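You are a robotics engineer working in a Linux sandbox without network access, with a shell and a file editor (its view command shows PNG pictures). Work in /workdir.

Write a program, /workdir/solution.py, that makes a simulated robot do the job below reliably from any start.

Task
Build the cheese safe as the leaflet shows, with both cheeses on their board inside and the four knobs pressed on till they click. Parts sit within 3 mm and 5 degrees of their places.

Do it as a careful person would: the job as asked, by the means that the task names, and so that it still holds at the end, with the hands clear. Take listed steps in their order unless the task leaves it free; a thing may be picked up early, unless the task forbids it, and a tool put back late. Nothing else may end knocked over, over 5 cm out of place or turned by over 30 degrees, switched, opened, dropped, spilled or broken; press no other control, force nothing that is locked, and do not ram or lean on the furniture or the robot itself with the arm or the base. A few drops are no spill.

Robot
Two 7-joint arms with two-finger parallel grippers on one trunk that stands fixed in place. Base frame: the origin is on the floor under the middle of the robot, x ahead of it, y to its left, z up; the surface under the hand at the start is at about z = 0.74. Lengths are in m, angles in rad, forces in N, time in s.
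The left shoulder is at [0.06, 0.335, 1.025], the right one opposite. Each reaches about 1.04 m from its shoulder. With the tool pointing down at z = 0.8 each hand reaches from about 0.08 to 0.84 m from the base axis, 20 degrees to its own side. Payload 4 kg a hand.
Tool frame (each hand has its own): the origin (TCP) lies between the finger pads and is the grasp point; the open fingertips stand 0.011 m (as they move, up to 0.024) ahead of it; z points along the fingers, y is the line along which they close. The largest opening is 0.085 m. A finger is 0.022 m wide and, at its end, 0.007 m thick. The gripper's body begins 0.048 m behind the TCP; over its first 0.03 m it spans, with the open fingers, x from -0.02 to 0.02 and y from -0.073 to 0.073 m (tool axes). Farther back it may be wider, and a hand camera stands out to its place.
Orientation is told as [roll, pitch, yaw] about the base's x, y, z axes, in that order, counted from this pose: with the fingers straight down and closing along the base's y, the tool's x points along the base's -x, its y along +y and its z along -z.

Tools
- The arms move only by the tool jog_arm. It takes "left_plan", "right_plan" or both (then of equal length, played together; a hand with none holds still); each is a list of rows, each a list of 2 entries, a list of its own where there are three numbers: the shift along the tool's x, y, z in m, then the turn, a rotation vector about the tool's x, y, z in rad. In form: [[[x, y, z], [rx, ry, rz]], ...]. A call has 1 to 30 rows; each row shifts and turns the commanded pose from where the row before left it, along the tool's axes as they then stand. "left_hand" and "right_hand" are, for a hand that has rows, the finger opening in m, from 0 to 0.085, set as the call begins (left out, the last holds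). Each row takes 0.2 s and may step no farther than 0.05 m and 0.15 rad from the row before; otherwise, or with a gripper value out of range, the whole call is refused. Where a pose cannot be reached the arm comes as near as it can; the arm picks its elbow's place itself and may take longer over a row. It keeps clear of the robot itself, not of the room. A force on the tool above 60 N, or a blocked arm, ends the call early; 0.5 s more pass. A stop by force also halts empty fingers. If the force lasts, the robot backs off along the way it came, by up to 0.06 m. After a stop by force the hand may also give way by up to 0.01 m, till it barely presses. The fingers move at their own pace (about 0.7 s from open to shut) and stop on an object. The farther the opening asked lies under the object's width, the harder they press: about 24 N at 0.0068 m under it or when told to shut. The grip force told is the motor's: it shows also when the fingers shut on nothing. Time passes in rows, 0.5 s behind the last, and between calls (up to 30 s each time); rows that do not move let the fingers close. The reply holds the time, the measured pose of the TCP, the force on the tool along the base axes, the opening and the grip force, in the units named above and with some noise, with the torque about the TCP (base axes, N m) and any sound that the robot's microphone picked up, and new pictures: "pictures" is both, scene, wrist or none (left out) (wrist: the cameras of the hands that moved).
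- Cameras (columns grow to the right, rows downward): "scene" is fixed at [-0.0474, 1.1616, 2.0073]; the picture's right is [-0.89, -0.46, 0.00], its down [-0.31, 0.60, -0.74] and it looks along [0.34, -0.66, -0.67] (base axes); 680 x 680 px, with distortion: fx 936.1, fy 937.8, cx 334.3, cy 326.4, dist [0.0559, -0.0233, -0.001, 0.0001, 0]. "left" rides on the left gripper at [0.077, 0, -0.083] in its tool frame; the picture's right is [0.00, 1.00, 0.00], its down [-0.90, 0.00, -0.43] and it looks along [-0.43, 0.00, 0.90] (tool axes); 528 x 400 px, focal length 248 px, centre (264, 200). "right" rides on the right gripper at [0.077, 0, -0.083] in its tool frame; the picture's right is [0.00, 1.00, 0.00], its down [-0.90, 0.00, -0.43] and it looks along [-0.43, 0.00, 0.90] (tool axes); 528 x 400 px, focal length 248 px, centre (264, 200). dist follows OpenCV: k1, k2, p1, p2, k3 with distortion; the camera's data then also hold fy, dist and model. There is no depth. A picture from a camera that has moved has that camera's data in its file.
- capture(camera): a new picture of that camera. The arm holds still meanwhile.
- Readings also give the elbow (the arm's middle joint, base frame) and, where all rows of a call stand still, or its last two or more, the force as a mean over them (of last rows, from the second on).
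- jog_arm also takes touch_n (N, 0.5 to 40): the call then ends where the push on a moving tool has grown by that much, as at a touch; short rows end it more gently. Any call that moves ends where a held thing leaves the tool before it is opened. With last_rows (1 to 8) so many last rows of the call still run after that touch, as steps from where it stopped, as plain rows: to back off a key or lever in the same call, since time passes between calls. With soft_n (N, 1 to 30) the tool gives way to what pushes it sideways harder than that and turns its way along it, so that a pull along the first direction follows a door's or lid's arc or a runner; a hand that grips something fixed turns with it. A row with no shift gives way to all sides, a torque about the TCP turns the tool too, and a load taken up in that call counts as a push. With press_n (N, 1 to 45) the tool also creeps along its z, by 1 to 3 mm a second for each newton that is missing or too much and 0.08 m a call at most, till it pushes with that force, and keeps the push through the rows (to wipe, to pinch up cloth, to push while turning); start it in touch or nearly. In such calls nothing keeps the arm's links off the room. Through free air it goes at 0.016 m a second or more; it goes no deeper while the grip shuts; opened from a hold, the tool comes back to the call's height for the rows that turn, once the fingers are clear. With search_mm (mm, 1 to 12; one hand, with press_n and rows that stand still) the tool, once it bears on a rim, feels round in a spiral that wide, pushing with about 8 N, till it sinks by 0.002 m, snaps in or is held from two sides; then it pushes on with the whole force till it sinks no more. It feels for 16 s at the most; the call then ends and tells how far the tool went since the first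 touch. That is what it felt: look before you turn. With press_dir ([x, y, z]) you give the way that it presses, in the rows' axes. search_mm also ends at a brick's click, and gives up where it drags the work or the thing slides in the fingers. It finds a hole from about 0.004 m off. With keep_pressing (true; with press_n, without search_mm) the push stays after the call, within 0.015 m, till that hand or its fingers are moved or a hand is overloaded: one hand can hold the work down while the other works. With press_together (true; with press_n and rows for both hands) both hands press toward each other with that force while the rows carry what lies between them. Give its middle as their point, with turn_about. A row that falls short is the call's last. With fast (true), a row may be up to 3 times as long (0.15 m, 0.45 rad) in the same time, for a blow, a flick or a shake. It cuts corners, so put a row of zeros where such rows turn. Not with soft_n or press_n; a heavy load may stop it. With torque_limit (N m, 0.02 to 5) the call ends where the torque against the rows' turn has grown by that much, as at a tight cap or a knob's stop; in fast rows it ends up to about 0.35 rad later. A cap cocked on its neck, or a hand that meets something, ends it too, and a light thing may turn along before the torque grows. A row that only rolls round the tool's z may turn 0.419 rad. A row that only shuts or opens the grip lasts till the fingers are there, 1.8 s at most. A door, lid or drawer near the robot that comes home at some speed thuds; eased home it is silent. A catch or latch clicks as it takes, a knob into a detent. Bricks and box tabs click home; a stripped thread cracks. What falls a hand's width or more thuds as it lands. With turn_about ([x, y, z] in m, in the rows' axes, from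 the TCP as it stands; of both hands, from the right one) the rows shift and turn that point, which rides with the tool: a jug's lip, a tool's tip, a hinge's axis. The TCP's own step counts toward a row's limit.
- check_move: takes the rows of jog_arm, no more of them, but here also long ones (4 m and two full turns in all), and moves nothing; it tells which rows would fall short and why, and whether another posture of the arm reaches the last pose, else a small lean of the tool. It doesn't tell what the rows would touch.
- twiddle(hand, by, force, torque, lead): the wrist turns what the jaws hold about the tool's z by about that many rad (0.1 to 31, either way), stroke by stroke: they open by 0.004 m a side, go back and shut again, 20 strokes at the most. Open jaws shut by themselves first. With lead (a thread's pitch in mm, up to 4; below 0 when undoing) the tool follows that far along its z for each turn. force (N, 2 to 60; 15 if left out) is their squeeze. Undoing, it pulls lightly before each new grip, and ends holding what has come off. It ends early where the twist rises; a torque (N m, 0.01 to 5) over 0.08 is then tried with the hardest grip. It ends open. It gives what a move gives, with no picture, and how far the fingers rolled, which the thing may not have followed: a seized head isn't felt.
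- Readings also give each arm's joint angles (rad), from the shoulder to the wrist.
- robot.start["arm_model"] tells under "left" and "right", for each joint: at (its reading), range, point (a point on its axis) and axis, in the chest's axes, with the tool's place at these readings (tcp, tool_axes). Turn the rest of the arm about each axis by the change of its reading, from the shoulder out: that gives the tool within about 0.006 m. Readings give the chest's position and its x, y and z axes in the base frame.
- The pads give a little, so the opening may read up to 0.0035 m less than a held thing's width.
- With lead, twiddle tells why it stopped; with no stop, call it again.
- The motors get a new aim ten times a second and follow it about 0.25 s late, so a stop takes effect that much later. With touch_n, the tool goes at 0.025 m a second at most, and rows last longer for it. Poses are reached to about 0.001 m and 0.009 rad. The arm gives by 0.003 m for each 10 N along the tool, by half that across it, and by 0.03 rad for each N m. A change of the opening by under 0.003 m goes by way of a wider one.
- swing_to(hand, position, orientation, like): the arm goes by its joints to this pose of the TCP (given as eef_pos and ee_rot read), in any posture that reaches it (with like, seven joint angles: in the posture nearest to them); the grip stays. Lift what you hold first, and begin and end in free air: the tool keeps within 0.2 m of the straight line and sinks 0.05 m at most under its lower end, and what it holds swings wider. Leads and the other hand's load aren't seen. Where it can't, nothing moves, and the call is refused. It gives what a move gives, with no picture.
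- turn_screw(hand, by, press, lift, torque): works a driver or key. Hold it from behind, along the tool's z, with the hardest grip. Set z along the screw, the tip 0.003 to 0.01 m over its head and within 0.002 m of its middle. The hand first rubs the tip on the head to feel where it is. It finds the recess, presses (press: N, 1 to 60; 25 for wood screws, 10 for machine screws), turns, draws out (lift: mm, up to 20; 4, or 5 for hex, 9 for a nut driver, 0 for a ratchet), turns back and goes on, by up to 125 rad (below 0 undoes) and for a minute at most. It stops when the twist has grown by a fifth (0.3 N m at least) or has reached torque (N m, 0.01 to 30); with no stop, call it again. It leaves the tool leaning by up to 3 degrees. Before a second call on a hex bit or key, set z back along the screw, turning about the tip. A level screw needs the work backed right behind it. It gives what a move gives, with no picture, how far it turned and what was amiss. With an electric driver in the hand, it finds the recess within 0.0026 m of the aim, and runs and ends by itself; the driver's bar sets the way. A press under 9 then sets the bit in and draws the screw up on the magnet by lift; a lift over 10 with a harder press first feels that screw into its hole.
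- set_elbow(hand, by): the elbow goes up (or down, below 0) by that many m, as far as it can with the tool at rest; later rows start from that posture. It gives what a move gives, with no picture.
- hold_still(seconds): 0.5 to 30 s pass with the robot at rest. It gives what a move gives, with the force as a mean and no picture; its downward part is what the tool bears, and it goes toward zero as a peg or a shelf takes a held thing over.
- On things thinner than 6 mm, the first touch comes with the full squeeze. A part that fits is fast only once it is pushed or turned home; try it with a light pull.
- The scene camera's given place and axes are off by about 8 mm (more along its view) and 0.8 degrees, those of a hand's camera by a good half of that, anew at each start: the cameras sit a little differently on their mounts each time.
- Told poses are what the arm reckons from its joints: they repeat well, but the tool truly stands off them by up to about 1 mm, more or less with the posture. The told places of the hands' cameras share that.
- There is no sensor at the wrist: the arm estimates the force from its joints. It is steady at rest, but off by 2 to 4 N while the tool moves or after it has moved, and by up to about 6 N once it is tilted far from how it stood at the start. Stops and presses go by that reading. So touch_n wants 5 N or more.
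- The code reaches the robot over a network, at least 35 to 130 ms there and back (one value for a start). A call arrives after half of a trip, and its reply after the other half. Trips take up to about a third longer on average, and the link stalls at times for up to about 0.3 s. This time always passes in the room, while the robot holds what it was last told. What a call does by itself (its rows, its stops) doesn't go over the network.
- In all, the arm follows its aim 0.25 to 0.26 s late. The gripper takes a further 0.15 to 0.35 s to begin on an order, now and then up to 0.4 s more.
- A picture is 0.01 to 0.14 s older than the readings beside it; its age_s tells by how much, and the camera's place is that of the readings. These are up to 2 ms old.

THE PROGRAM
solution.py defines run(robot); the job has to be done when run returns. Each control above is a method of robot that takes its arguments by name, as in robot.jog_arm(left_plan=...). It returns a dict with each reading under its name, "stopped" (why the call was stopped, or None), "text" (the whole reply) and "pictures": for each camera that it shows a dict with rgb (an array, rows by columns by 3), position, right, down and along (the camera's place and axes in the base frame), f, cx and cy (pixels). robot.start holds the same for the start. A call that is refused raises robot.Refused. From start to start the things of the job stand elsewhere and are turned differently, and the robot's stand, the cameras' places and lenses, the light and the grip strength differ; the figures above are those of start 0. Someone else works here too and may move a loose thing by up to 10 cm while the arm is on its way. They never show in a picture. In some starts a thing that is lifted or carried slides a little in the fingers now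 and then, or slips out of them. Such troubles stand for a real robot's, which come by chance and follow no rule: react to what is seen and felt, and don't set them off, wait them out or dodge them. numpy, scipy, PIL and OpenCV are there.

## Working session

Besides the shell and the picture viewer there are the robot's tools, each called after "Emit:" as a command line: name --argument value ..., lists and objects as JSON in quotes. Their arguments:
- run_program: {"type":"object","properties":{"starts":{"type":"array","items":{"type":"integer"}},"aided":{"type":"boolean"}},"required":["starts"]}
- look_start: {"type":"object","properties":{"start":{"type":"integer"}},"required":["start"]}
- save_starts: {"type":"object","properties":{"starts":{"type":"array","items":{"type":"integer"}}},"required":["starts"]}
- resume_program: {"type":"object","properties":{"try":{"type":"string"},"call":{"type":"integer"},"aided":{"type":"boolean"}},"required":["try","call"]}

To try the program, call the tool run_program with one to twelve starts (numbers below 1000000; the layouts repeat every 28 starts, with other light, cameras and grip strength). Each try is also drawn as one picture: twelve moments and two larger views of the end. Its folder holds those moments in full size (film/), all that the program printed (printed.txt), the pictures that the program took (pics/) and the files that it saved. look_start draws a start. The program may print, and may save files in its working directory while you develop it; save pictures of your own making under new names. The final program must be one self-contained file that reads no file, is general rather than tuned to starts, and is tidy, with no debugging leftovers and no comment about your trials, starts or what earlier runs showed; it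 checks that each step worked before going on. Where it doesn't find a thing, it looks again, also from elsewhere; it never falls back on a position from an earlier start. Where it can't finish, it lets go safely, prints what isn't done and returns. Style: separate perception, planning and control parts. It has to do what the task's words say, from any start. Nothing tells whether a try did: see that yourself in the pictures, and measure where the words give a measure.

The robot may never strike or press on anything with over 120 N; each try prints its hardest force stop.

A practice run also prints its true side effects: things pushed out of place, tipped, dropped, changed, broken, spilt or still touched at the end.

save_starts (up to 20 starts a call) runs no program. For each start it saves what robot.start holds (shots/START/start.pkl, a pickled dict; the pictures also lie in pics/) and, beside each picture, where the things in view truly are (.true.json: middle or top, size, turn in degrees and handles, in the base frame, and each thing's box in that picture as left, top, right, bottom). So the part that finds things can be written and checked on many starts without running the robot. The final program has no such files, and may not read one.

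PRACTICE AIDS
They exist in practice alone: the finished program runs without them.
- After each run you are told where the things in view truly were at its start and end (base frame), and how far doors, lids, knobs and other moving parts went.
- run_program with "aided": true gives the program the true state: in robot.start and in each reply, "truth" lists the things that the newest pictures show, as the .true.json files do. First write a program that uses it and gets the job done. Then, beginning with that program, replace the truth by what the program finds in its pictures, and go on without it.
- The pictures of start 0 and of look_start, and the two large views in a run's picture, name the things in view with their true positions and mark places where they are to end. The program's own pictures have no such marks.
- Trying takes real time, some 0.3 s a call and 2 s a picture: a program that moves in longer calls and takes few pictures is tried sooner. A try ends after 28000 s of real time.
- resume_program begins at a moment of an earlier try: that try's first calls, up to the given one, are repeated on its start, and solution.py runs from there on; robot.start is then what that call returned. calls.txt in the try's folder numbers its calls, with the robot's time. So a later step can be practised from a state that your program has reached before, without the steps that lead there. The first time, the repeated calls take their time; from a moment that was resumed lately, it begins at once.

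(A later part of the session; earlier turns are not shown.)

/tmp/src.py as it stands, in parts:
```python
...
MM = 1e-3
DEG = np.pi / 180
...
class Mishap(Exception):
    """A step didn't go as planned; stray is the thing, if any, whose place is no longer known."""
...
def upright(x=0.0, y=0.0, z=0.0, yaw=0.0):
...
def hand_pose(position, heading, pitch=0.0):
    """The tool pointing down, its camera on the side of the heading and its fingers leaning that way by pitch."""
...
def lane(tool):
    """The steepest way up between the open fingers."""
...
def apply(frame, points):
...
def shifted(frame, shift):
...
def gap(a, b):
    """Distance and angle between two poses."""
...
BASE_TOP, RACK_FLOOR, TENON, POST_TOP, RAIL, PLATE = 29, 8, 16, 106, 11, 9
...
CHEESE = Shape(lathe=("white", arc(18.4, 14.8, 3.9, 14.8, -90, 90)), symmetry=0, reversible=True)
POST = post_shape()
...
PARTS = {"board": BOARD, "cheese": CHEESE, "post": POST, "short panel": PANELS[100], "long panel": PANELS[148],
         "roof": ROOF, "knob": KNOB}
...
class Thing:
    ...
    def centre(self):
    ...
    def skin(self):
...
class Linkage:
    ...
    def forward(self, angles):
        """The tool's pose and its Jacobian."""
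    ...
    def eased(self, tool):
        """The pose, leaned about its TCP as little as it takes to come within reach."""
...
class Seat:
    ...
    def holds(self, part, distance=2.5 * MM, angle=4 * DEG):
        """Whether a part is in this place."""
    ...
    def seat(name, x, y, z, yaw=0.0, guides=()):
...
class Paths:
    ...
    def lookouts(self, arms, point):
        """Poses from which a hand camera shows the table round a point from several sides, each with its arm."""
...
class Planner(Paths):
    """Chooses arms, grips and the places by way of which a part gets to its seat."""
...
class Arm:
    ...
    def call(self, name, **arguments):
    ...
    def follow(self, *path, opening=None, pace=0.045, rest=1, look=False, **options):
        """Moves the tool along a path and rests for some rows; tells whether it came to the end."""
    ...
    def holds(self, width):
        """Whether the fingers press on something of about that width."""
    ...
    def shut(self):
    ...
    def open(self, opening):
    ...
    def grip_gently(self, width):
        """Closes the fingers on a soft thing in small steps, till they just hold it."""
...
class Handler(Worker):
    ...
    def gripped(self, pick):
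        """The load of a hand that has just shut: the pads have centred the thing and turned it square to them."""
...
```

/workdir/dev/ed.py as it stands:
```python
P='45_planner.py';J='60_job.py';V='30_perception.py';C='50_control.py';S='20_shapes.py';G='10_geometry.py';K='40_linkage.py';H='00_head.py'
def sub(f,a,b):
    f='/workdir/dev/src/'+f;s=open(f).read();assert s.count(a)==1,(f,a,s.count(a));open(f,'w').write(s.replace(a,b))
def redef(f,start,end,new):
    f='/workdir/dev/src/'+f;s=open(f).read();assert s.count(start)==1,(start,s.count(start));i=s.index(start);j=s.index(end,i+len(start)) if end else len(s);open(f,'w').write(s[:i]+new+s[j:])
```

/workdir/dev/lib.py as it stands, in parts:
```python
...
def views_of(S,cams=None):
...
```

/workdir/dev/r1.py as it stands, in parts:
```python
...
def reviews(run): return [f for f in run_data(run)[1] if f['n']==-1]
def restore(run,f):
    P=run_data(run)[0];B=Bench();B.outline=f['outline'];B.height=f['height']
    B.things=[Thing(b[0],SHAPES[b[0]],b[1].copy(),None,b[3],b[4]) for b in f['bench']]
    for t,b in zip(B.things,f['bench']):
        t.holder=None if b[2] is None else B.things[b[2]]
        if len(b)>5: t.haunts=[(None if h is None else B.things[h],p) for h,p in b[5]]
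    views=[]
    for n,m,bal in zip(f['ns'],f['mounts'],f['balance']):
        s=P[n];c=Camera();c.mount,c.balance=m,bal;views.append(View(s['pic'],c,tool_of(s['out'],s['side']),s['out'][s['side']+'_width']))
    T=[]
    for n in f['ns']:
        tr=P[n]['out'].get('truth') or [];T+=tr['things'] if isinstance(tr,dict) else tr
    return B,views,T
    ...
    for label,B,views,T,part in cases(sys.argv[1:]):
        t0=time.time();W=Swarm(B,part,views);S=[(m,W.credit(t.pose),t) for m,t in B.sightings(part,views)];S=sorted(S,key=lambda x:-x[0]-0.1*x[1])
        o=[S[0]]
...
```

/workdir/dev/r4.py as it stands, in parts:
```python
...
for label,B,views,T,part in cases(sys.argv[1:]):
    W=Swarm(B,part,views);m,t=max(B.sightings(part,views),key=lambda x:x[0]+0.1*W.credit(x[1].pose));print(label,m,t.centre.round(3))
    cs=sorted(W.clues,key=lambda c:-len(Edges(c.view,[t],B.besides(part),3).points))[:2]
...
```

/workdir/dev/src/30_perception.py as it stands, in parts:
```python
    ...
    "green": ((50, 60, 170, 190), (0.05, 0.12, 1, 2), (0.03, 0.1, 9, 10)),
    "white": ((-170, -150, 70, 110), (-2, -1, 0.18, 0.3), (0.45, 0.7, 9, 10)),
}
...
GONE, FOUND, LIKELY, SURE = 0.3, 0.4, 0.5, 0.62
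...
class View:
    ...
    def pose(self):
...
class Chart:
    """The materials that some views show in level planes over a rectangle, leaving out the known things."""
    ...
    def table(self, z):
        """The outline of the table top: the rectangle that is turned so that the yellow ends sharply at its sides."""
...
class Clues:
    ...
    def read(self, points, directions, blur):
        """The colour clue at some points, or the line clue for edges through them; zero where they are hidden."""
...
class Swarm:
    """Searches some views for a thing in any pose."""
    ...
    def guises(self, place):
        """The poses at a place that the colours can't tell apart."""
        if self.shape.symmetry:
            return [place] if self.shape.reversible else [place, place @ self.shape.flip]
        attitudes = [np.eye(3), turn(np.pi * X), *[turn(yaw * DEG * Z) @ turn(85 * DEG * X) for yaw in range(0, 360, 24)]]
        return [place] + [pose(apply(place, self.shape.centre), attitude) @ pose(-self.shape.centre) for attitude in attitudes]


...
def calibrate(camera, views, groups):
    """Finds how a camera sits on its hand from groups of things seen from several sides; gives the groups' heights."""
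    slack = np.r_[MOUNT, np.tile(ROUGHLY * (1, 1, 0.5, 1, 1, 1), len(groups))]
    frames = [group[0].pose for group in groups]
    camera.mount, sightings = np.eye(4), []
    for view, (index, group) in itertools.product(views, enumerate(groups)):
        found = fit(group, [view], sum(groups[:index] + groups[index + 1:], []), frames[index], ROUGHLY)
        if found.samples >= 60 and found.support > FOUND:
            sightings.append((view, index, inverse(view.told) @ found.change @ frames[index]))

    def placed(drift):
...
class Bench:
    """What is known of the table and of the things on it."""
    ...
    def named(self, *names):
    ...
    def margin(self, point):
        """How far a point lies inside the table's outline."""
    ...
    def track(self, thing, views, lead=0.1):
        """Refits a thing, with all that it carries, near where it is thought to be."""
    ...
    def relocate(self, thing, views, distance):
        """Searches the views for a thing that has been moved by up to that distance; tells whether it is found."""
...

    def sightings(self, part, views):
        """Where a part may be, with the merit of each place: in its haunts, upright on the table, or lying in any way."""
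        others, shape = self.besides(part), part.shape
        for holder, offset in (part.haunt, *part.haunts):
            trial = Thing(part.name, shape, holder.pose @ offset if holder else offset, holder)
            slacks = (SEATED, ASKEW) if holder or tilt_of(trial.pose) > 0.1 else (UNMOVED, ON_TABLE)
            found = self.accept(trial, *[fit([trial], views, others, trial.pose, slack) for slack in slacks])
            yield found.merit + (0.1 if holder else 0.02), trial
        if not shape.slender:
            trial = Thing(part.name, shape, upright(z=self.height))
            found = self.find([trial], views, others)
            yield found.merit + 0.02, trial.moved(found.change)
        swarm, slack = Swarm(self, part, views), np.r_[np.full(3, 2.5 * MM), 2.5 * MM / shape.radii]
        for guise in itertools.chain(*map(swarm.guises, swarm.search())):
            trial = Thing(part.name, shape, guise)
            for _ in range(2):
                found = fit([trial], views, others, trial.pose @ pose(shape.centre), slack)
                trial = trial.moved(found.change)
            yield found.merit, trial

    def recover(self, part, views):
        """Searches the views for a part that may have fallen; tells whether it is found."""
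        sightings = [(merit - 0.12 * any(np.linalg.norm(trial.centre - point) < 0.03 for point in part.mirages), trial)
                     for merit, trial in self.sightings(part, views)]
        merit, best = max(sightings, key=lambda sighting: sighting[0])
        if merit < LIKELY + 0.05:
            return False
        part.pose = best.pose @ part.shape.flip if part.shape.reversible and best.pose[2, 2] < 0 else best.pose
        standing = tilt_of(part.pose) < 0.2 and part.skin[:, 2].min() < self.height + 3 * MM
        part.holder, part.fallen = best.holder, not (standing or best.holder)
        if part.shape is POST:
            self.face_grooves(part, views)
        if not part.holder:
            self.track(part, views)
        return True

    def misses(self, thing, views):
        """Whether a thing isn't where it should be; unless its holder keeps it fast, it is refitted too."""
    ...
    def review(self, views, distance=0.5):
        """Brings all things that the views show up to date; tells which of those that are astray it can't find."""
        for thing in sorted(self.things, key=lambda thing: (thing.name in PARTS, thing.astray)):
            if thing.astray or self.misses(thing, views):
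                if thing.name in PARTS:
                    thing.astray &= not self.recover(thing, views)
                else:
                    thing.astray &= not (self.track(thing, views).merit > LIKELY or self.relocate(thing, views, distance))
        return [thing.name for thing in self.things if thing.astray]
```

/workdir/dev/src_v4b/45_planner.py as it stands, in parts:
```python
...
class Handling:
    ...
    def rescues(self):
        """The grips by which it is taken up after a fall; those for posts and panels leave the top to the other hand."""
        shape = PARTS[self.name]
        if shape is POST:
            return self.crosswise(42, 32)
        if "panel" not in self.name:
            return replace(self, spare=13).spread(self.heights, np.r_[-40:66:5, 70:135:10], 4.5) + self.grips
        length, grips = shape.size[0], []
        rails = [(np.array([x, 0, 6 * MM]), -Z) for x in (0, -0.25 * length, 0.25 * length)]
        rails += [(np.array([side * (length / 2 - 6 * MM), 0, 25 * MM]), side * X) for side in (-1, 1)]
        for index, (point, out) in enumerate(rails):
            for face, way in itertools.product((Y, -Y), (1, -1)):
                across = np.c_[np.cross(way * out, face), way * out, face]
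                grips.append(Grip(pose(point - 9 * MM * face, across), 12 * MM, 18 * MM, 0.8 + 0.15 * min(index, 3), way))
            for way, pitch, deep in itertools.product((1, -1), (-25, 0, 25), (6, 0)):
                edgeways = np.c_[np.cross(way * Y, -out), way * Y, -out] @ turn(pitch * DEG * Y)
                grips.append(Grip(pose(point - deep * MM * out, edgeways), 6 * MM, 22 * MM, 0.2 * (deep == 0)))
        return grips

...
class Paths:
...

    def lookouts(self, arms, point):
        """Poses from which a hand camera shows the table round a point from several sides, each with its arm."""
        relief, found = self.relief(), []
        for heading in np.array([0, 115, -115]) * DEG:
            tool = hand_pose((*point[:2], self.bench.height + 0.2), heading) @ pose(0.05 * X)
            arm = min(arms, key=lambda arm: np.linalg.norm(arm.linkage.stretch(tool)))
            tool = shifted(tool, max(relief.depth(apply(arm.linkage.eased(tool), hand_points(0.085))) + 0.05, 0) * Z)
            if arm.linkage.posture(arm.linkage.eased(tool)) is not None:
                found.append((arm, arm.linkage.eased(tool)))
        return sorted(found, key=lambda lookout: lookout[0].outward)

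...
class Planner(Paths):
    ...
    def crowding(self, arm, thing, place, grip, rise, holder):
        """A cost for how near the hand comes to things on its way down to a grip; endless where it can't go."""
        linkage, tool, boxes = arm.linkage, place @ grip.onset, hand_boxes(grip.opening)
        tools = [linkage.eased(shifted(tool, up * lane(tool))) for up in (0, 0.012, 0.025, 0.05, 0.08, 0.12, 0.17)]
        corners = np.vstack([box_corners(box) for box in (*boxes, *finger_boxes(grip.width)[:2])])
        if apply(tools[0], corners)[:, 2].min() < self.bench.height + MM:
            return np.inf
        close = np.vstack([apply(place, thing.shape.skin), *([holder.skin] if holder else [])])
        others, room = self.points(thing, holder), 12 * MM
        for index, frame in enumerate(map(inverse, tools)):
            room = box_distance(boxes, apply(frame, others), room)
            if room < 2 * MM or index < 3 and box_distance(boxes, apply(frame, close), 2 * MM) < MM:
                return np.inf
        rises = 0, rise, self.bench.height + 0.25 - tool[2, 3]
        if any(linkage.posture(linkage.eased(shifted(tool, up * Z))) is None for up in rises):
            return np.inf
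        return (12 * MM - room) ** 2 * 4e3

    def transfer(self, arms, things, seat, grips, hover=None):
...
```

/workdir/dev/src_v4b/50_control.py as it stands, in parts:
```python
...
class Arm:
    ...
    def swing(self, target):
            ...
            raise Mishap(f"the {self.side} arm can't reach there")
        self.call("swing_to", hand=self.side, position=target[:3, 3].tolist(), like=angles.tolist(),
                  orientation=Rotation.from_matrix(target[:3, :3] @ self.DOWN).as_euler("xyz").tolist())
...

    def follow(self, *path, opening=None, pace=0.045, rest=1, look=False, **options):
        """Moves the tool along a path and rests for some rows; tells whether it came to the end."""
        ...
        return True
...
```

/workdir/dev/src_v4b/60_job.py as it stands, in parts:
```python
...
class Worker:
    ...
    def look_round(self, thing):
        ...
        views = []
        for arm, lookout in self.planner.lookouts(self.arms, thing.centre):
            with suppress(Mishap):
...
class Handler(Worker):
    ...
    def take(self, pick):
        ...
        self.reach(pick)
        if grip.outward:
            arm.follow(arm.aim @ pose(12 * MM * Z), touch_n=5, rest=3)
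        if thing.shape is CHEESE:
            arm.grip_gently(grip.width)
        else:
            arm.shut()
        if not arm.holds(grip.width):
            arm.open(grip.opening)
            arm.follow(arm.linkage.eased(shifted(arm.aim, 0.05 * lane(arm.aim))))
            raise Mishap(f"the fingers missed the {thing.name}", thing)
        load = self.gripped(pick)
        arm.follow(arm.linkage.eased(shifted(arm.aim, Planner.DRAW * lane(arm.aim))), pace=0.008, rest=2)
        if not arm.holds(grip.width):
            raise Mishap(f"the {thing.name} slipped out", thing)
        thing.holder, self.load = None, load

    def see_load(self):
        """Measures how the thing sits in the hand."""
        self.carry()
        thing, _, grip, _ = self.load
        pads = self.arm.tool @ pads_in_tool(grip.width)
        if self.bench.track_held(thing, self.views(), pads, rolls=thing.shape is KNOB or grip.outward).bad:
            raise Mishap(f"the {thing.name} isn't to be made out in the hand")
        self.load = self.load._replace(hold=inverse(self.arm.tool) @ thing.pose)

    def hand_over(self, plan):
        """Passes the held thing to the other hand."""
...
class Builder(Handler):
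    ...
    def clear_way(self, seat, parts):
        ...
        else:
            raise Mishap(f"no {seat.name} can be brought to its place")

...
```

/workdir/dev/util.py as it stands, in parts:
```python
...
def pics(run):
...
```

```bash
cd /workdir/dev; cat > e1.py <<'EOF'
from ed import *
sub(V,'''(-2, -1, 0.18, 0.3)''','''(-2, -1, 0.2, 0.4)''')
sub(V,'''    def sightings(self, part, views):''','''    def sightings(self, part, views, swarm):''')
sub(V,'''        swarm, slack = Swarm(self, part, views), np.r_''','''        slack = np.r_''')
redef(V,'''        sightings = [(merit - 0.12''','''        part.pose = best.pose @''','''        swarm, best, most = Swarm(self, part, views), None, SURE
        for merit, trial in self.sightings(part, views, swarm):
            credit = swarm.credit(trial.pose)
            mirage = any(np.linalg.norm(trial.centre - point) < 0.03 for point in part.mirages)
            borne = trial.skin[:, 2].min() > self.height - 4 * MM and self.margin(trial.centre) > 0
            worth = merit + 0.1 * credit - 0.2 * mirage
            if borne and merit > LIKELY and credit > 0.5 and worth > most:
                best, most = trial, worth
        if not best:
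            return False
''')
redef(V,'''        for thing in sorted(self.things, key=lambda thing: (thing.name in PARTS, thing.astray)):''',None,
'''        for thing in self.named("base", "post rack", "panel rack", "leaflet"):
            if thing.astray or self.misses(thing, views):
                thing.astray &= not (self.track(thing, views).merit > LIKELY or self.relocate(thing, views, distance))
        doubtful = [part for part in self.named(*PARTS) if not part.astray and self.misses(part, views)]
        for part in self.named(*PARTS):
            part.astray = part.astray and not self.recover(part, views)
        missing = [thing.name for thing in self.things if thing.astray]
        for part in doubtful:
            if not (missing and part.holder) and self.misses(part, views):
                self.recover(part, views)
        return missing
''')
sub(J,'''raise Mishap(f"no {seat.name} can be brought to its place")''','''raise Mishap(f"no {seat.name} can be brought to its place", max(parts, key=lambda part: part.fallen))''')
redef(P,'''    def lookouts(self, arms, point):''','''            arm = min(arms''','''    def lookouts(self, arms, thing):
        """Poses from which a hand camera shows the table round a thing from several sides, each with its arm."""
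        relief, height, found = self.relief(), self.bench.height + 0.18 + 0.35 * thing.shape.size.max(), []
        for heading in np.array([40, -40, 130, -130]) * DEG:
            tool = hand_pose((*thing.centre[:2], height), heading) @ pose(0.05 * X)
''')
sub(J,'self.planner.lookouts(self.arms, thing.centre)','self.planner.lookouts(self.arms, thing)')
# pinch
sub(P,'''        length, grips = shape.size[0], []
        rails = [(np.array([x, 0, 6 * MM]), -Z) for x in (0, -0.25 * length, 0.25 * length)]
        rails += [(np.array([side * (length / 2 - 6 * MM), 0, 25 * MM]), side * X) for side in (-1, 1)]''',
'''        length, inset, grips = shape.size[0], (RAIL - 1) / 2 * MM, []
        rails = [(np.array([x, 0, inset]), -Z) for x in (0, -0.25 * length, 0.25 * length)]
        rails += [(np.array([side * (length / 2 - inset), 0, 25 * MM]), side * X) for side in (-1, 1)]''')
sub(P,'''across), 12 * MM, 18 * MM, 0.8''','''across), RAIL * MM, 18 * MM, 0.8''')
sub(P,'''for way, pitch, deep in itertools.product((1, -1), (-25, 0, 25), (6, 0)):''','''for way, pitch, deep in itertools.product((1, -1), (-25, 0, 25), (7, 1)):''')
sub(P,'''0.2 * (deep == 0)))''','''0.2 * (deep == 1)))''')
sub(P,'''        return (12 * MM - room) ** 2 * 4e3
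''','''        return (12 * MM - room) ** 2 * 4e3 + (15 * self.hollow(others, place @ grip.pads) if grip.outward else 0)

    def hollow(self, points, pads):
        """How much air there is behind a panel where it is to be pinched, so that it would give way."""
        behind = apply(pads, 12 * MM * Z)
        return min(behind[2] - self.bench.height, np.linalg.norm(points - behind, axis=1).min())
''')
redef(J,'''        if grip.outward:
            arm.follow(arm.aim @ pose(12''','''    def see_load''','''        if grip.outward:
            arm.follow(arm.aim @ pose(8.5 * MM * Z), touch_n=5, rest=3)
            arm.follow(opening=grip.width - 3 * MM, rest=5)
        if thing.shape is CHEESE:
            arm.grip_gently(grip.width)
        else:
            arm.shut()
        if not arm.holds(grip.width):
            self.give_up(pick, f"the fingers missed the {thing.name}")
        load, low = self.gripped(pick), arm.tool
        arm.follow(arm.linkage.eased(shifted(arm.aim, Planner.DRAW * lane(arm.aim))), pace=0.008, rest=2)
        if not arm.holds(grip.width):
            raise Mishap(f"the {thing.name} slipped out", thing)
        if gap(arm.tool, low)[0] < Planner.DRAW / 2:
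            arm.follow(low, touch_n=8)
            self.give_up(pick, f"the {thing.name} can't be drawn out")
        thing.holder, self.load = None, load

    def give_up(self, pick, reason):
        """Draws the fingers off a thing that they have failed to take; other grips are favoured from then on."""
        pick.grip.cost += 0.3
        pick.arm.open(pick.grip.opening)
        pick.arm.follow(pick.arm.linkage.eased(shifted(pick.arm.aim, 0.05 * lane(pick.arm.aim))))
        raise Mishap(reason, pick.thing)

''')
redef(C,'''        self.call("swing_to", hand=self.side''','''    def follow(self''','''        self.sweep(target, angles)

    def sweep(self, target, angles, splits=2):
        """Goes to a pose in about that posture; where the way is refused, by way of its middle."""
        try:
            self.call("swing_to", hand=self.side, position=target[:3, 3].tolist(), like=angles.tolist(),
                      orientation=Rotation.from_matrix(target[:3, :3] @ self.DOWN).as_euler("xyz").tolist())
            self.aim = self.tool if self.stopped else target
        except Mishap:
            if not splits:
                raise
            midway = (self.angles + angles) / 2
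            halfway = pose((self.tool + target)[:3, 3] / 2, self.linkage.forward(midway)[0][:3, :3])
            self.sweep(halfway, midway, splits - 1)
            self.sweep(target, angles, splits - 1)

''')
EOF
python e1.py
python - <<'EOF'
s=open('/workdir/dev/r1.py').read()
s=s.replace("B.sightings(part,views)]","B.sightings(part,views,W) if t.skin[:,2].min()>B.height-0.004 and B.margin(t.centre)>0]")
s=s.replace("B=Bench();B.outline=f['outline'];B.height=f['height']","B=Bench();B.outline=outline_of(run);B.height=f['height']")
s=s.replace("def restore(","_O={}\ndef outline_of(run):\n    if run not in _O: _O[run]=Chart(views_of(pics(run)[:8])[0],*Bench.AREA).table(0.74)\n    return _O[run]\ndef restore(")
open('/workdir/dev/r1.py','w').write(s)
s=open('/workdir/dev/r4.py').read().replace("B.sightings(part,views)","B.sightings(part,views,W)");open('/workdir/dev/r4.py','w').write(s)
EOF
grep -n "Refused\|refus" ../runs/026_start1{43,47,50}/notes.txt | head; (OMP_NUM_THREADS=1 python r1.py 140 142 143 144 145 146 > /tmp/r_a.txt 2>&1 &) ; OMP_NUM_THREADS=1 timeout 560 python r1.py 147 148 149 150 151 > /tmp/r_b.txt 2>&1; cat /tmp/r_a.txt /tmp/r_b.txt
```

```text
../runs/026_start143/notes.txt:549:MISHAP the right arm refused a move: it found no way there; nothing moved; trying again
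../runs/026_start143/notes.txt:552:MISHAP the right arm refused a move: it found no way there; nothing moved; trying again
../runs/026_start143/notes.txt:555:MISHAP the right arm refused a move: it found no way there; nothing moved; trying again
../runs/026_start147/notes.txt:466:MISHAP the left arm refused a move: it found no way there; nothing moved; trying again
../runs/026_start147/notes.txt:469:MISHAP the left arm refused a move: it found no way there; nothing moved; trying again
../runs/026_start147/notes.txt:472:MISHAP the left arm refused a move: it found no way there; nothing moved; trying again
../runs/026_start150/notes.txt:603:MISHAP the left arm refused a move: it found no way there; nothing moved; looking again
26_140:46 v3 cheese [0.58 0.0 313mm t64/102] [0.50 0.1 287mm t71/102] [0.46 0.1 307mm t83/102] 7s
26_140:56 v8 cheese [0.52 -1.9 60mm t0/102] [0.20 1.2 574mm t102/102] [0.18 1.3 525mm t167/102] 23s
26_142:58 v3 cheese [0.72 1.4 3mm t5/0] [0.32 -0.4 334mm t0/0] [0.10 -0.6 54mm t0/0] 4s
26_142:66 v3 cheese [0.71 1.5 3mm t6/0] [0.41 1.0 7mm t78/0] [0.30 -0.4 335mm t0/0] 4s
26_142:138 v3 post [0.57 3.6 6mm t113/66] [0.42 2.6 14mm t98/66] [0.37 2.3 14mm t56/66] 5s
26_142:201 v3 short panel [0.78 5.2 1mm t90/90] [0.52 2.5 14mm t103/90] [0.46 2.6 10mm t89/90] 6s
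26_142:209 v3 short panel [0.79 5.3 1mm t91/90] [0.52 2.5 9mm t93/90] [0.48 2.7 11mm t84/90] 5s
26_142:220 v8 short panel [0.81 6.1 2mm t91/90] [0.63 5.2 9mm t87/90] [0.57 3.7 15mm t82/90] 10s
26_142:282 v3 short panel [0.79 5.1 2mm t91/90] [0.56 2.4 13mm t100/90] [0.29 2.1 42mm t87/90] 4s
26_142:298 v3 short panel [0.79 5.2 2mm t91/90] [0.52 2.3 9mm t93/90] [0.40 -0.5 205mm t0/90] 4s
26_142:337 v3 short panel [0.79 5.3 2mm t91/90] [0.54 2.5 9mm t92/90] [0.52 2.6 8mm t92/90] 4s
26_142:353 v3 short panel [0.79 5.1 1mm t91/90] [0.54 3.0 12mm t83/90] [0.47 3.0 11mm t90/90] 4s
26_142:372 v3 short panel [0.79 5.2 2mm t91/90] [0.53 2.4 8mm t91/90] [0.64 -0.4 202mm t3/90] 4s
26_142:410 v3 short panel [0.79 5.2 2mm t91/90] [0.52 2.4 8mm t92/90] [0.47 2.2 8mm t90/90] 4s
26_142:426 v3 short panel [0.79 5.3 2mm t91/90] [0.51 2.3 8mm t93/90] [0.43 2.4 17mm t55/90] 4s
26_143:30 v3 board [0.83 3.5 2mm t27/27] [0.42 3.0 29mm t124/27] [0.46 2.5 16mm t0/27] 6s
26_143:38 v3 board [0.81 5.1 1mm t27/27] [0.54 3.0 16mm t0/27] [0.36 2.6 20mm t110/27] 6s
26_143:110 v3 post [0.48 3.7 6mm t97/90] [0.42 1.7 27mm t125/90] [0.35 2.1 16mm t71/90] 5s
26_143:175 v3 short panel [0.83 1.9 0mm t70/109] [0.45 -0.3 36mm t0/109] [0.33 0.8 48mm t110/109] 4s
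26_143:185 v8 short panel [0.74 5.7 2mm t67/109] [0.42 -0.7 36mm t0/109] [0.35 -1.6 174mm t0/109] 10s
26_143:220 v3 short panel [0.83 4.5 0mm t70/109] [0.52 1.9 12mm t95/109] [0.40 1.6 42mm t93/109] 5s
26_143:242 v3 short panel [0.88 4.8 2mm t69/69] [0.66 2.1 10mm t85/69] [0.10 -0.0 207mm t0/69] 4s
26_143:252 v3 short panel [0.84 4.5 1mm t111/69] [0.50 2.6 17mm t130/69] [0.59 1.6 11mm t84/69] 4s
26_143:271 v3 short panel [0.84 4.4 1mm t112/69] [0.46 1.3 28mm t94/69] [0.48 -1.0 208mm t0/69] 4s
26_143:318 v3 short panel [0.88 1.2 1mm t0/0] [0.87 -0.2 345mm t63/0] [0.50 0.4 11mm t171/0] 5s
26_143:326 v3 short panel [0.47 1.1 374mm t178/0] [0.47 0.3 398mm t6/0] [0.39 0.4 392mm t133/0] 5s
26_143:337 v8 short panel [0.39 1.7 421mm t85/0] [0.39 1.7 480mm t82/0] [0.46 0.5 16mm t68/0] 12s
26_144:77 v3 post [0.77 3.7 2mm t90/90] [0.41 3.2 13mm t77/90] [0.40 2.4 18mm t82/90] 5s
26_144:100 v3 post [0.78 3.3 2mm t90/90] [0.47 2.5 10mm t106/90] [0.47 1.9 20mm t87/90] 6s
26_144:145 v3 post [0.40 1.2 4mm t5/0] [0.42 0.9 12mm t175/0] [0.38 0.6 22mm t169/0] 5s
26_144:154 v8 post [0.51 1.8 133mm t91/0] [0.52 1.3 142mm t88/0] [0.45 1.6 153mm t91/0] 15s
26_145:57 v3 cheese [0.73 1.2 1mm t0/0] [0.10 0.0 401mm t0/0] 5s
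26_145:100 v3 post [0.79 3.2 2mm t89/90] [0.48 2.7 21mm t91/90] [0.47 2.2 10mm t102/90] 6s
26_145:108 v3 post [0.69 2.9 1mm t90/90] [0.52 2.7 9mm t81/90] [0.49 2.2 13mm t77/90] 6s
26_145:223 v3 long panel [0.76 2.6 2mm t0/0] [0.53 1.0 28mm t37/0] [0.46 1.6 23mm t149/0] 6s
26_145:233 v8 long panel [0.75 3.2 2mm t1/0] [0.46 0.5 49mm t0/0] [0.48 -0.6 77mm t0/0] 13s
26_146:30 v3 board [0.80 6.3 1mm t0/0] [0.50 4.1 16mm t25/0] [0.54 2.3 58mm t0/0] 7s
26_146:38 v3 board [0.82 6.4 1mm t0/0] [0.55 4.6 16mm t26/0] [0.49 3.8 10mm t124/0] 6s
26_147:58 v3 cheese [0.68 1.1 2mm t72/106] [0.36 0.5 13mm t84/106] [0.31 0.4 24mm t83/106] 8s
26_147:66 v3 cheese [0.73 0.6 1mm t104/106] [0.32 0.6 19mm t81/106] [0.32 -1.8 124mm t0/106] 6s
26_147:86 v3 cheese [0.68 0.5 2mm t83/80] [0.56 0.2 12mm t0/80] [0.43 0.4 27mm t100/80] 9s
26_147:94 v3 cheese [0.72 1.4 1mm t81/80] [0.43 0.9 10mm t0/80] [0.08 -0.5 255mm t75/80] 4s
26_147:137 v3 cheese [0.67 1.8 2mm t0/0] [0.33 1.5 17mm t77/0] [0.34 1.1 25mm t3/0] 6s
26_147:198 v3 post [0.69 4.3 1mm t90/90] [0.51 3.8 10mm t104/90] [0.45 2.8 22mm t63/90] 5s
26_148:22 v3 board [0.77 5.6 1mm t2/0] [0.41 3.6 15mm t14/0] [0.72 0.2 356mm t2/0] 6s
26_148:33 v3 board [0.78 5.5 2mm t0/0] [0.86 0.2 358mm t2/0] [0.39 3.8 13mm t22/0] 7s
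26_148:41 v3 board [0.80 1.3 1mm t0/0] [0.60 1.7 84mm t145/0] [0.56 1.8 75mm t35/0] 6s
26_148:72 v3 cheese [0.79 1.5 3mm t175/0] [0.47 1.2 8mm t12/0] [0.42 1.2 12mm t89/0] 5s
26_148:245 v3 long panel [0.73 2.3 1mm t40/40] [0.29 1.1 321mm t172/40] [0.34 -0.9 139mm t0/40] 5s
26_148:253 v3 long panel [0.34 -0.9 141mm t0/40] [0.02 1.2 485mm t144/40] [0.02 1.1 588mm t164/40] 4s
26_148:264 v8 long panel [0.72 3.4 2mm t40/40] [0.59 0.2 129mm t6/40] [0.34 1.4 94mm t170/40] 10s
26_149:46 v3 cheese [0.70 0.1 10mm t0/106] [0.35 0.2 31mm t86/106] [0.34 0.2 33mm t83/106] 8s
26_149:54 v3 cheese [0.72 0.8 1mm t79/106] [0.41 0.6 8mm t75/106] [0.39 -0.0 10mm t0/106] 7s
26_149:105 v3 cheese [0.87 2.0 2mm t2/180] [0.53 1.8 11mm t69/180] [0.43 1.6 16mm t91/180] 6s
26_149:314 v3 roof [0.43 2.4 41mm t172/14] [0.39 2.4 65mm t156/14] [0.35 2.4 73mm t161/14] 7s
26_149:323 v8 roof [0.75 8.4 2mm t14/14] [0.75 7.4 32mm t166/14] [0.37 6.3 12mm t8/14] 14s
26_150:24 v3 board [0.78 6.0 1mm t0/0] [0.54 4.5 9mm t9/0] [0.10 0.0 483mm t0/0] 5s
26_150:32 v3 board [0.75 6.1 1mm t0/0] [0.10 -0.4 483mm t0/0] [0.10 -1.0 90mm t0/0] 5s
26_150:92 v3 post [0.65 4.1 1mm t89/90] [0.47 3.4 12mm t74/90] [0.46 3.0 19mm t90/90] 4s
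26_150:100 v3 post [0.68 3.9 1mm t89/90] [0.42 3.0 10mm t103/90] [0.31 2.2 16mm t93/90] 4s
26_150:136 v3 post [0.60 4.5 0mm t90/90] [0.40 2.6 13mm t90/90] [0.39 2.2 10mm t75/90] 5s
26_150:225 v3 short panel [0.83 5.2 1mm t105/75] [0.50 2.5 10mm t90/75] [0.43 1.6 42mm t90/75] 7s
26_150:233 v3 short panel [0.83 4.9 1mm t74/75] [0.47 2.4 12mm t87/75] [0.45 2.4 40mm t99/75] 6s
26_150:252 v3 short panel [0.81 5.5 1mm t88/88] [0.22 -1.2 23mm t106/88] [0.05 -1.8 215mm t106/88] 5s
26_150:269 v3 short panel [0.80 6.5 1mm t90/90] [0.51 2.6 9mm t89/90] [0.21 -1.0 40mm t92/90] 6s
26_150:319 v3 short panel [0.82 6.7 0mm t90/90] [0.52 2.8 8mm t88/90] [0.68 -0.2 276mm t1/90] 5s
26_150:336 v3 short panel [0.84 6.4 1mm t90/90] [0.40 2.8 45mm t27/90] [0.43 2.3 14mm t90/90] 6s
26_150:354 v3 short panel [0.82 6.4 1mm t90/90] [0.75 -0.2 280mm t1/90] 6s
26_150:363 v3 short panel [0.86 1.5 2mm t91/90] [0.52 1.1 65mm t89/90] [0.39 -1.1 279mm t1/90] 6s
26_150:401 v3 short panel [0.83 6.5 1mm t90/90] [0.52 2.8 8mm t89/90] [0.59 -0.5 279mm t1/90] 6s
26_150:418 v3 short panel [0.84 6.4 1mm t90/90] [0.44 2.7 44mm t28/90] [0.67 -0.3 272mm t1/90] 6s
26_150:436 v3 short panel [0.82 6.5 1mm t90/90] [0.70 -0.2 271mm t1/90] 6s
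26_150:470 v3 short panel [0.82 6.7 1mm t90/90] [0.57 -0.2 269mm t1/90] 5s
26_150:489 v3 short panel [0.81 6.5 1mm t90/90] [0.62 -0.2 270mm t1/90] 6s
26_151:31 v3 board [0.80 5.2 1mm t0/0] [0.40 3.5 16mm t123/0] [0.38 3.5 37mm t58/0] 6s
26_151:42 v3 board [0.79 5.7 1mm t0/0] [0.48 3.8 19mm t18/0] [0.37 2.8 20mm t108/0] 7s
26_151:105 v3 post [0.57 1.5 1mm t0/0] [0.38 0.8 16mm t6/0] [0.36 0.9 14mm t170/0] 7s
26_151:114 v8 post [0.69 1.6 2mm t0/0] [0.28 0.5 157mm t10/0] [0.11 0.8 133mm t74/0] 13s
```

```bash
cd /workdir/dev; OMP_NUM_THREADS=1 python r4.py 142:138 143:110 144:145 140:46 148:253 143:326
```

```text
26_142:138 v3 post 0.572926111657067 [ 0.504 -0.144  0.768]
26_143:110 v3 post 0.47587478855826837 [ 0.606 -0.013  0.756]
26_144:145 v3 post 0.5630426510208912 [0.538 0.07  0.8  ]
26_140:46 v3 cheese 0.5837591645457504 [ 0.444 -0.225  0.782]
26_148:253 v3 long panel 0.3436796581552225 [ 0.616 -0.155  0.812]
26_143:326 v3 short panel 0.4748846251223363 [ 0.746 -0.052  0.795]
```

View /workdir/dev/a.png

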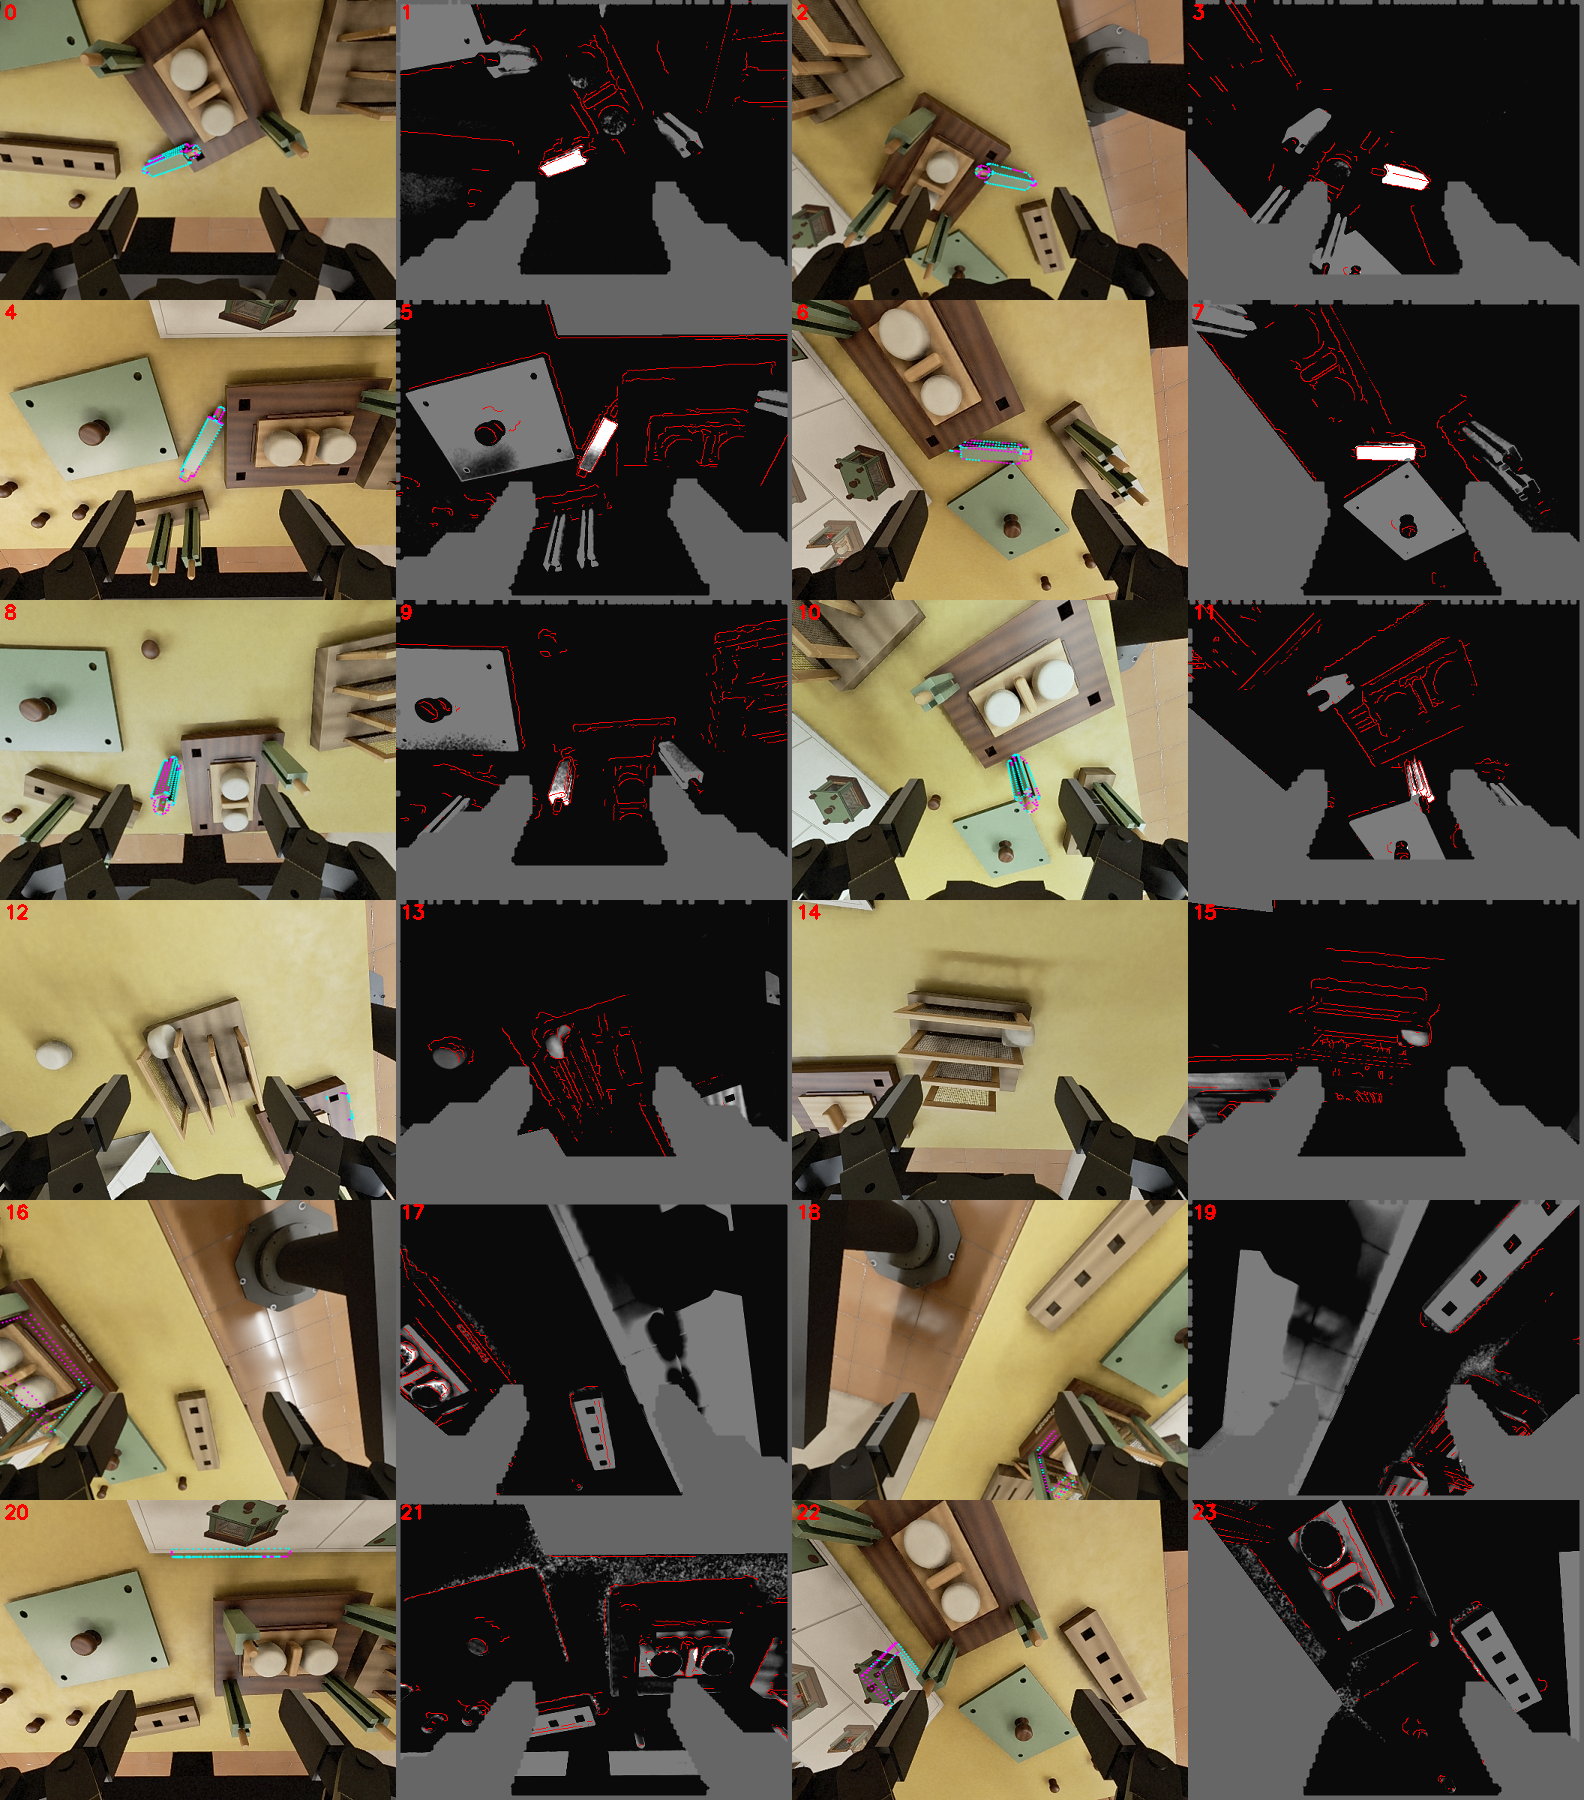

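```bash
cd /workdir/dev; cat > e1.py <<'EOF'
from ed import *
sub(V,'''            return [place] if self.shape.reversible else [place, place @ self.shape.flip]
''','''            ends = [place] if self.shape.reversible else [place, place @ self.shape.flip]
            return [end @ upright(yaw=quarter * np.pi / 2) for end in ends for quarter in range(4 if self.shape is POST else 1)]
''')
sub(V,'''Swarm(self, part, views), None, SURE''','''Swarm(self, part, views), None, 0.68''')
sub(V,'''if borne and merit > LIKELY and credit > 0.5 and worth > most:''','''if borne and merit > FOUND and credit > (0.5 if part.shape.symmetry else 0.05) and worth > most:''')
EOF
python e1.py; (OMP_NUM_THREADS=1 python r1.py 142:138 143:110 144:145,154 144:145 144:154 144:77 145:108 151:105 150:136 150:92 147:198 > /tmp/r_a.txt 2>&1; OMP_NUM_THREADS=1 python r1.py 024_start57 024_start64 024_start71 024_start75 025_start112 025_start116 025_start120 025_start138 >> /tmp/r_a.txt 2>&1 ) & OMP_NUM_THREADS=1 timeout 560 python d1.py 026_start14{0,1,2,3,4,5,6,7,8,9} 026_start15{0,1} 025_start1{12,13,14,15,16,20}; wait; cat /tmp/r_a.txt
```

```text
026_start140 [] [] ba74 ro78 pa76 bo77 po72 le88 ch79 ch68 kn86 kn88 kn88 kn87 (array([ 0.82, -0.06]), -6)
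026_start141 [] [] ba69 ro77 pa69 bo64 po59 le78 ch60 ch64 kn77 kn79 kn79 kn77 (array([ 0.89, -0.1 ]), 0)
026_start142 [] [] ba76 ro83 pa69 bo77 po73 le85 ch64 ch66 kn90 kn88 kn89 kn92 (array([ 0.84, -0.31]), -6)
026_start143 [] [] ba74 ro84 pa72 bo82 po77 le79 ch74 ch71 kn95 kn95 kn93 kn94 (array([ 0.75, -0.17]), 0)
026_start144 [] [] ba74 ro85 pa73 bo77 po79 le72 ch81 ch76 kn88 kn88 kn83 kn86 (array([ 0.81, -0.11]), 10)
026_start145 [] [] ba80 ro86 pa72 bo81 po80 le84 ch80 ch73 kn86 kn89 kn86 kn90 (array([0.74, 0.01]), -12)
026_start146 [] [] ba79 ro88 pa75 bo72 po79 le76 ch66 ch66 kn89 kn89 kn91 kn90 (array([ 0.79, -0.25]), -7)
026_start147 [] [] ba70 ro73 pa68 bo67 po61 le73 ch69 ch64 kn81 kn84 kn84 kn84 (array([ 0.84, -0.28]), 7)
026_start148 [] ['cheese 3mm 0deg'] ba63 ro68 pa71 bo74 po69 le69 ch72 ch65 kn91 kn86 kn93 kn66 (array([ 0.81, -0.21]), 1)
026_start149 [] [] ba79 ro81 pa71 bo75 po76 le77 ch68 ch68 kn88 kn88 kn86 kn89 (array([ 0.8 , -0.08]), -3)
026_start150 [] [] ba73 ro79 pa75 bo74 po68 le80 ch69 ch71 kn80 kn84 kn77 kn78 (array([ 0.79, -0.15]), -1)
026_start151 [] [] ba64 ro78 pa71 bo80 po73 le84 ch72 ch68 kn84 kn83 kn85 kn82 (array([ 0.8 , -0.06]), -1)
025_start112 [] [] ba74 ro84 pa75 bo81 po74 le80 ch71 ch70 kn86 kn88 kn88 kn86 (array([ 0.82, -0.06]), -6)
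025_start113 [] [] ba77 ro81 pa74 bo71 po65 le81 ch67 ch64 kn87 kn84 kn83 kn84 (array([ 0.89, -0.1 ]), 0)
025_start114 [] [] ba76 ro79 pa75 bo81 po75 le70 ch68 ch65 kn87 kn89 kn93 kn95 (array([ 0.84, -0.31]), -7)
26_142:138 v3 post [0.71 3.7 1mm t66/66] [0.48 2.6 13mm t82/66] [0.45 2.3 16mm t65/66] 6s
26_143:110 v3 post [0.54 3.8 6mm t85/90] [0.44 2.2 23mm t118/90] [0.41 2.5 17mm t105/90] 6s
26_144:145 v3 post [0.70 1.9 3mm t1/0] [0.43 0.9 14mm t3/0] [0.35 1.2 21mm t172/0] 6s
26_144:154 v8 post [0.51 1.8 133mm t91/0] [0.52 1.7 142mm t89/0] [0.45 1.6 153mm t91/0] 14s
26_144:77 v3 post [0.78 3.7 2mm t90/90] [0.59 3.6 9mm t79/90] [0.40 2.4 18mm t82/90] 7s
26_145:108 v3 post [0.69 2.9 1mm t90/90] [0.52 2.7 9mm t81/90] [0.49 2.2 15mm t77/90] 9s
26_151:105 v3 post [0.74 2.4 2mm t0/0] [0.41 1.0 16mm t6/0] [0.36 0.9 14mm t170/0] 7s
26_150:136 v3 post [0.75 4.6 0mm t90/90] [0.45 2.7 16mm t92/90] [0.43 2.8 21mm t96/90] 8s
26_150:92 v3 post [0.74 4.4 1mm t89/90] [0.49 3.3 12mm t74/90] [0.46 3.0 19mm t90/90] 7s
26_147:198 v3 post [0.73 4.7 2mm t90/90] [0.56 4.1 10mm t77/90] [0.47 3.1 20mm t65/90] 7s
24_57:186 v3 short panel [0.61 1.0 1mm t0/0] [0.40 1.4 113mm t92/3] [0.39 1.2 131mm t111/3] 5s
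24_57:238 v3 short panel [0.58 1.3 6mm t179/0] [0.66 0.4 61mm t89/0] [0.59 1.1 351mm t118/0] 4s
24_57:300 v3 short panel [0.48 1.1 13mm t9/0] [0.49 0.9 78mm t171/0] [0.50 0.8 4mm t176/0] 5s
24_57:349 v3 short panel [0.82 4.1 1mm t67/68] [0.36 0.8 31mm t93/68] [0.24 -1.2 76mm t0/68] 4s
24_64:246 v3 knob [0.98 0.8 2mm t0/0] [0.38 0.0 7mm t85/0] [0.37 -0.2 8mm t87/0] 5s
24_64:304 v3 knob [0.97 0.8 ?] 4s
24_75:225 v2 long panel [0.46 1.3 90mm t107/3] [0.54 0.2 1mm t0/0] 3s
25_112:275 v3 knob [0.83 0.9 2mm t79/83] [0.05 -1.8 81mm t0/83] 4s
25_112:283 v3 knob [0.85 0.9 2mm t79/83] 4s
25_116:36 v3 cheese [0.82 1.1 2mm t177/0] [0.08 -1.8 65mm t0/0] 4s
25_116:286 v3 knob [0.83 0.9 1mm t83/82] [0.04 -1.8 105mm t0/82] 6s
25_116:294 v3 knob [0.85 0.7 1mm t82/82] 4s
25_120:268 v3 knob [0.81 0.5 1mm t1/0] 4s
25_120:278 v8 knob [0.59 0.2 2mm t7/0] [0.48 0.1 101mm t164/0] [0.45 0.0 135mm t160/0] 18s
25_138:59 v3 cheese [0.36 0.8 716mm t95/0] [0.29 0.7 711mm t97/0] [0.25 0.9 664mm t59/0] 7s
25_138:69 v3 cheese [0.16 1.2 740mm t63/0] [0.15 1.2 745mm t19/0] [0.13 1.2 740mm t91/0] 8s
25_138:80 v3 cheese [0.19 1.0 744mm t113/0] [0.16 0.9 745mm t176/0] [0.15 1.0 740mm t85/0] 8s
25_138:89 v8 cheese [0.77 -0.1 2mm t0/0] [0.24 0.8 729mm t84/0] [0.20 1.2 713mm t4/0] 20s
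25_138:107 v3 cheese [0.37 -0.1 762mm t91/0] [0.35 -0.1 754mm t80/0] [0.29 0.1 756mm t86/0] 8s
25_138:151 v3 cheese [0.33 0.0 759mm t81/0] [0.30 0.1 764mm t87/0] [0.29 0.1 762mm t88/0] 8s
25_138:161 v8 cheese [0.74 -0.3 2mm t0/0] [0.20 1.0 714mm t2/0] [0.22 0.7 733mm t79/0] 20s
```

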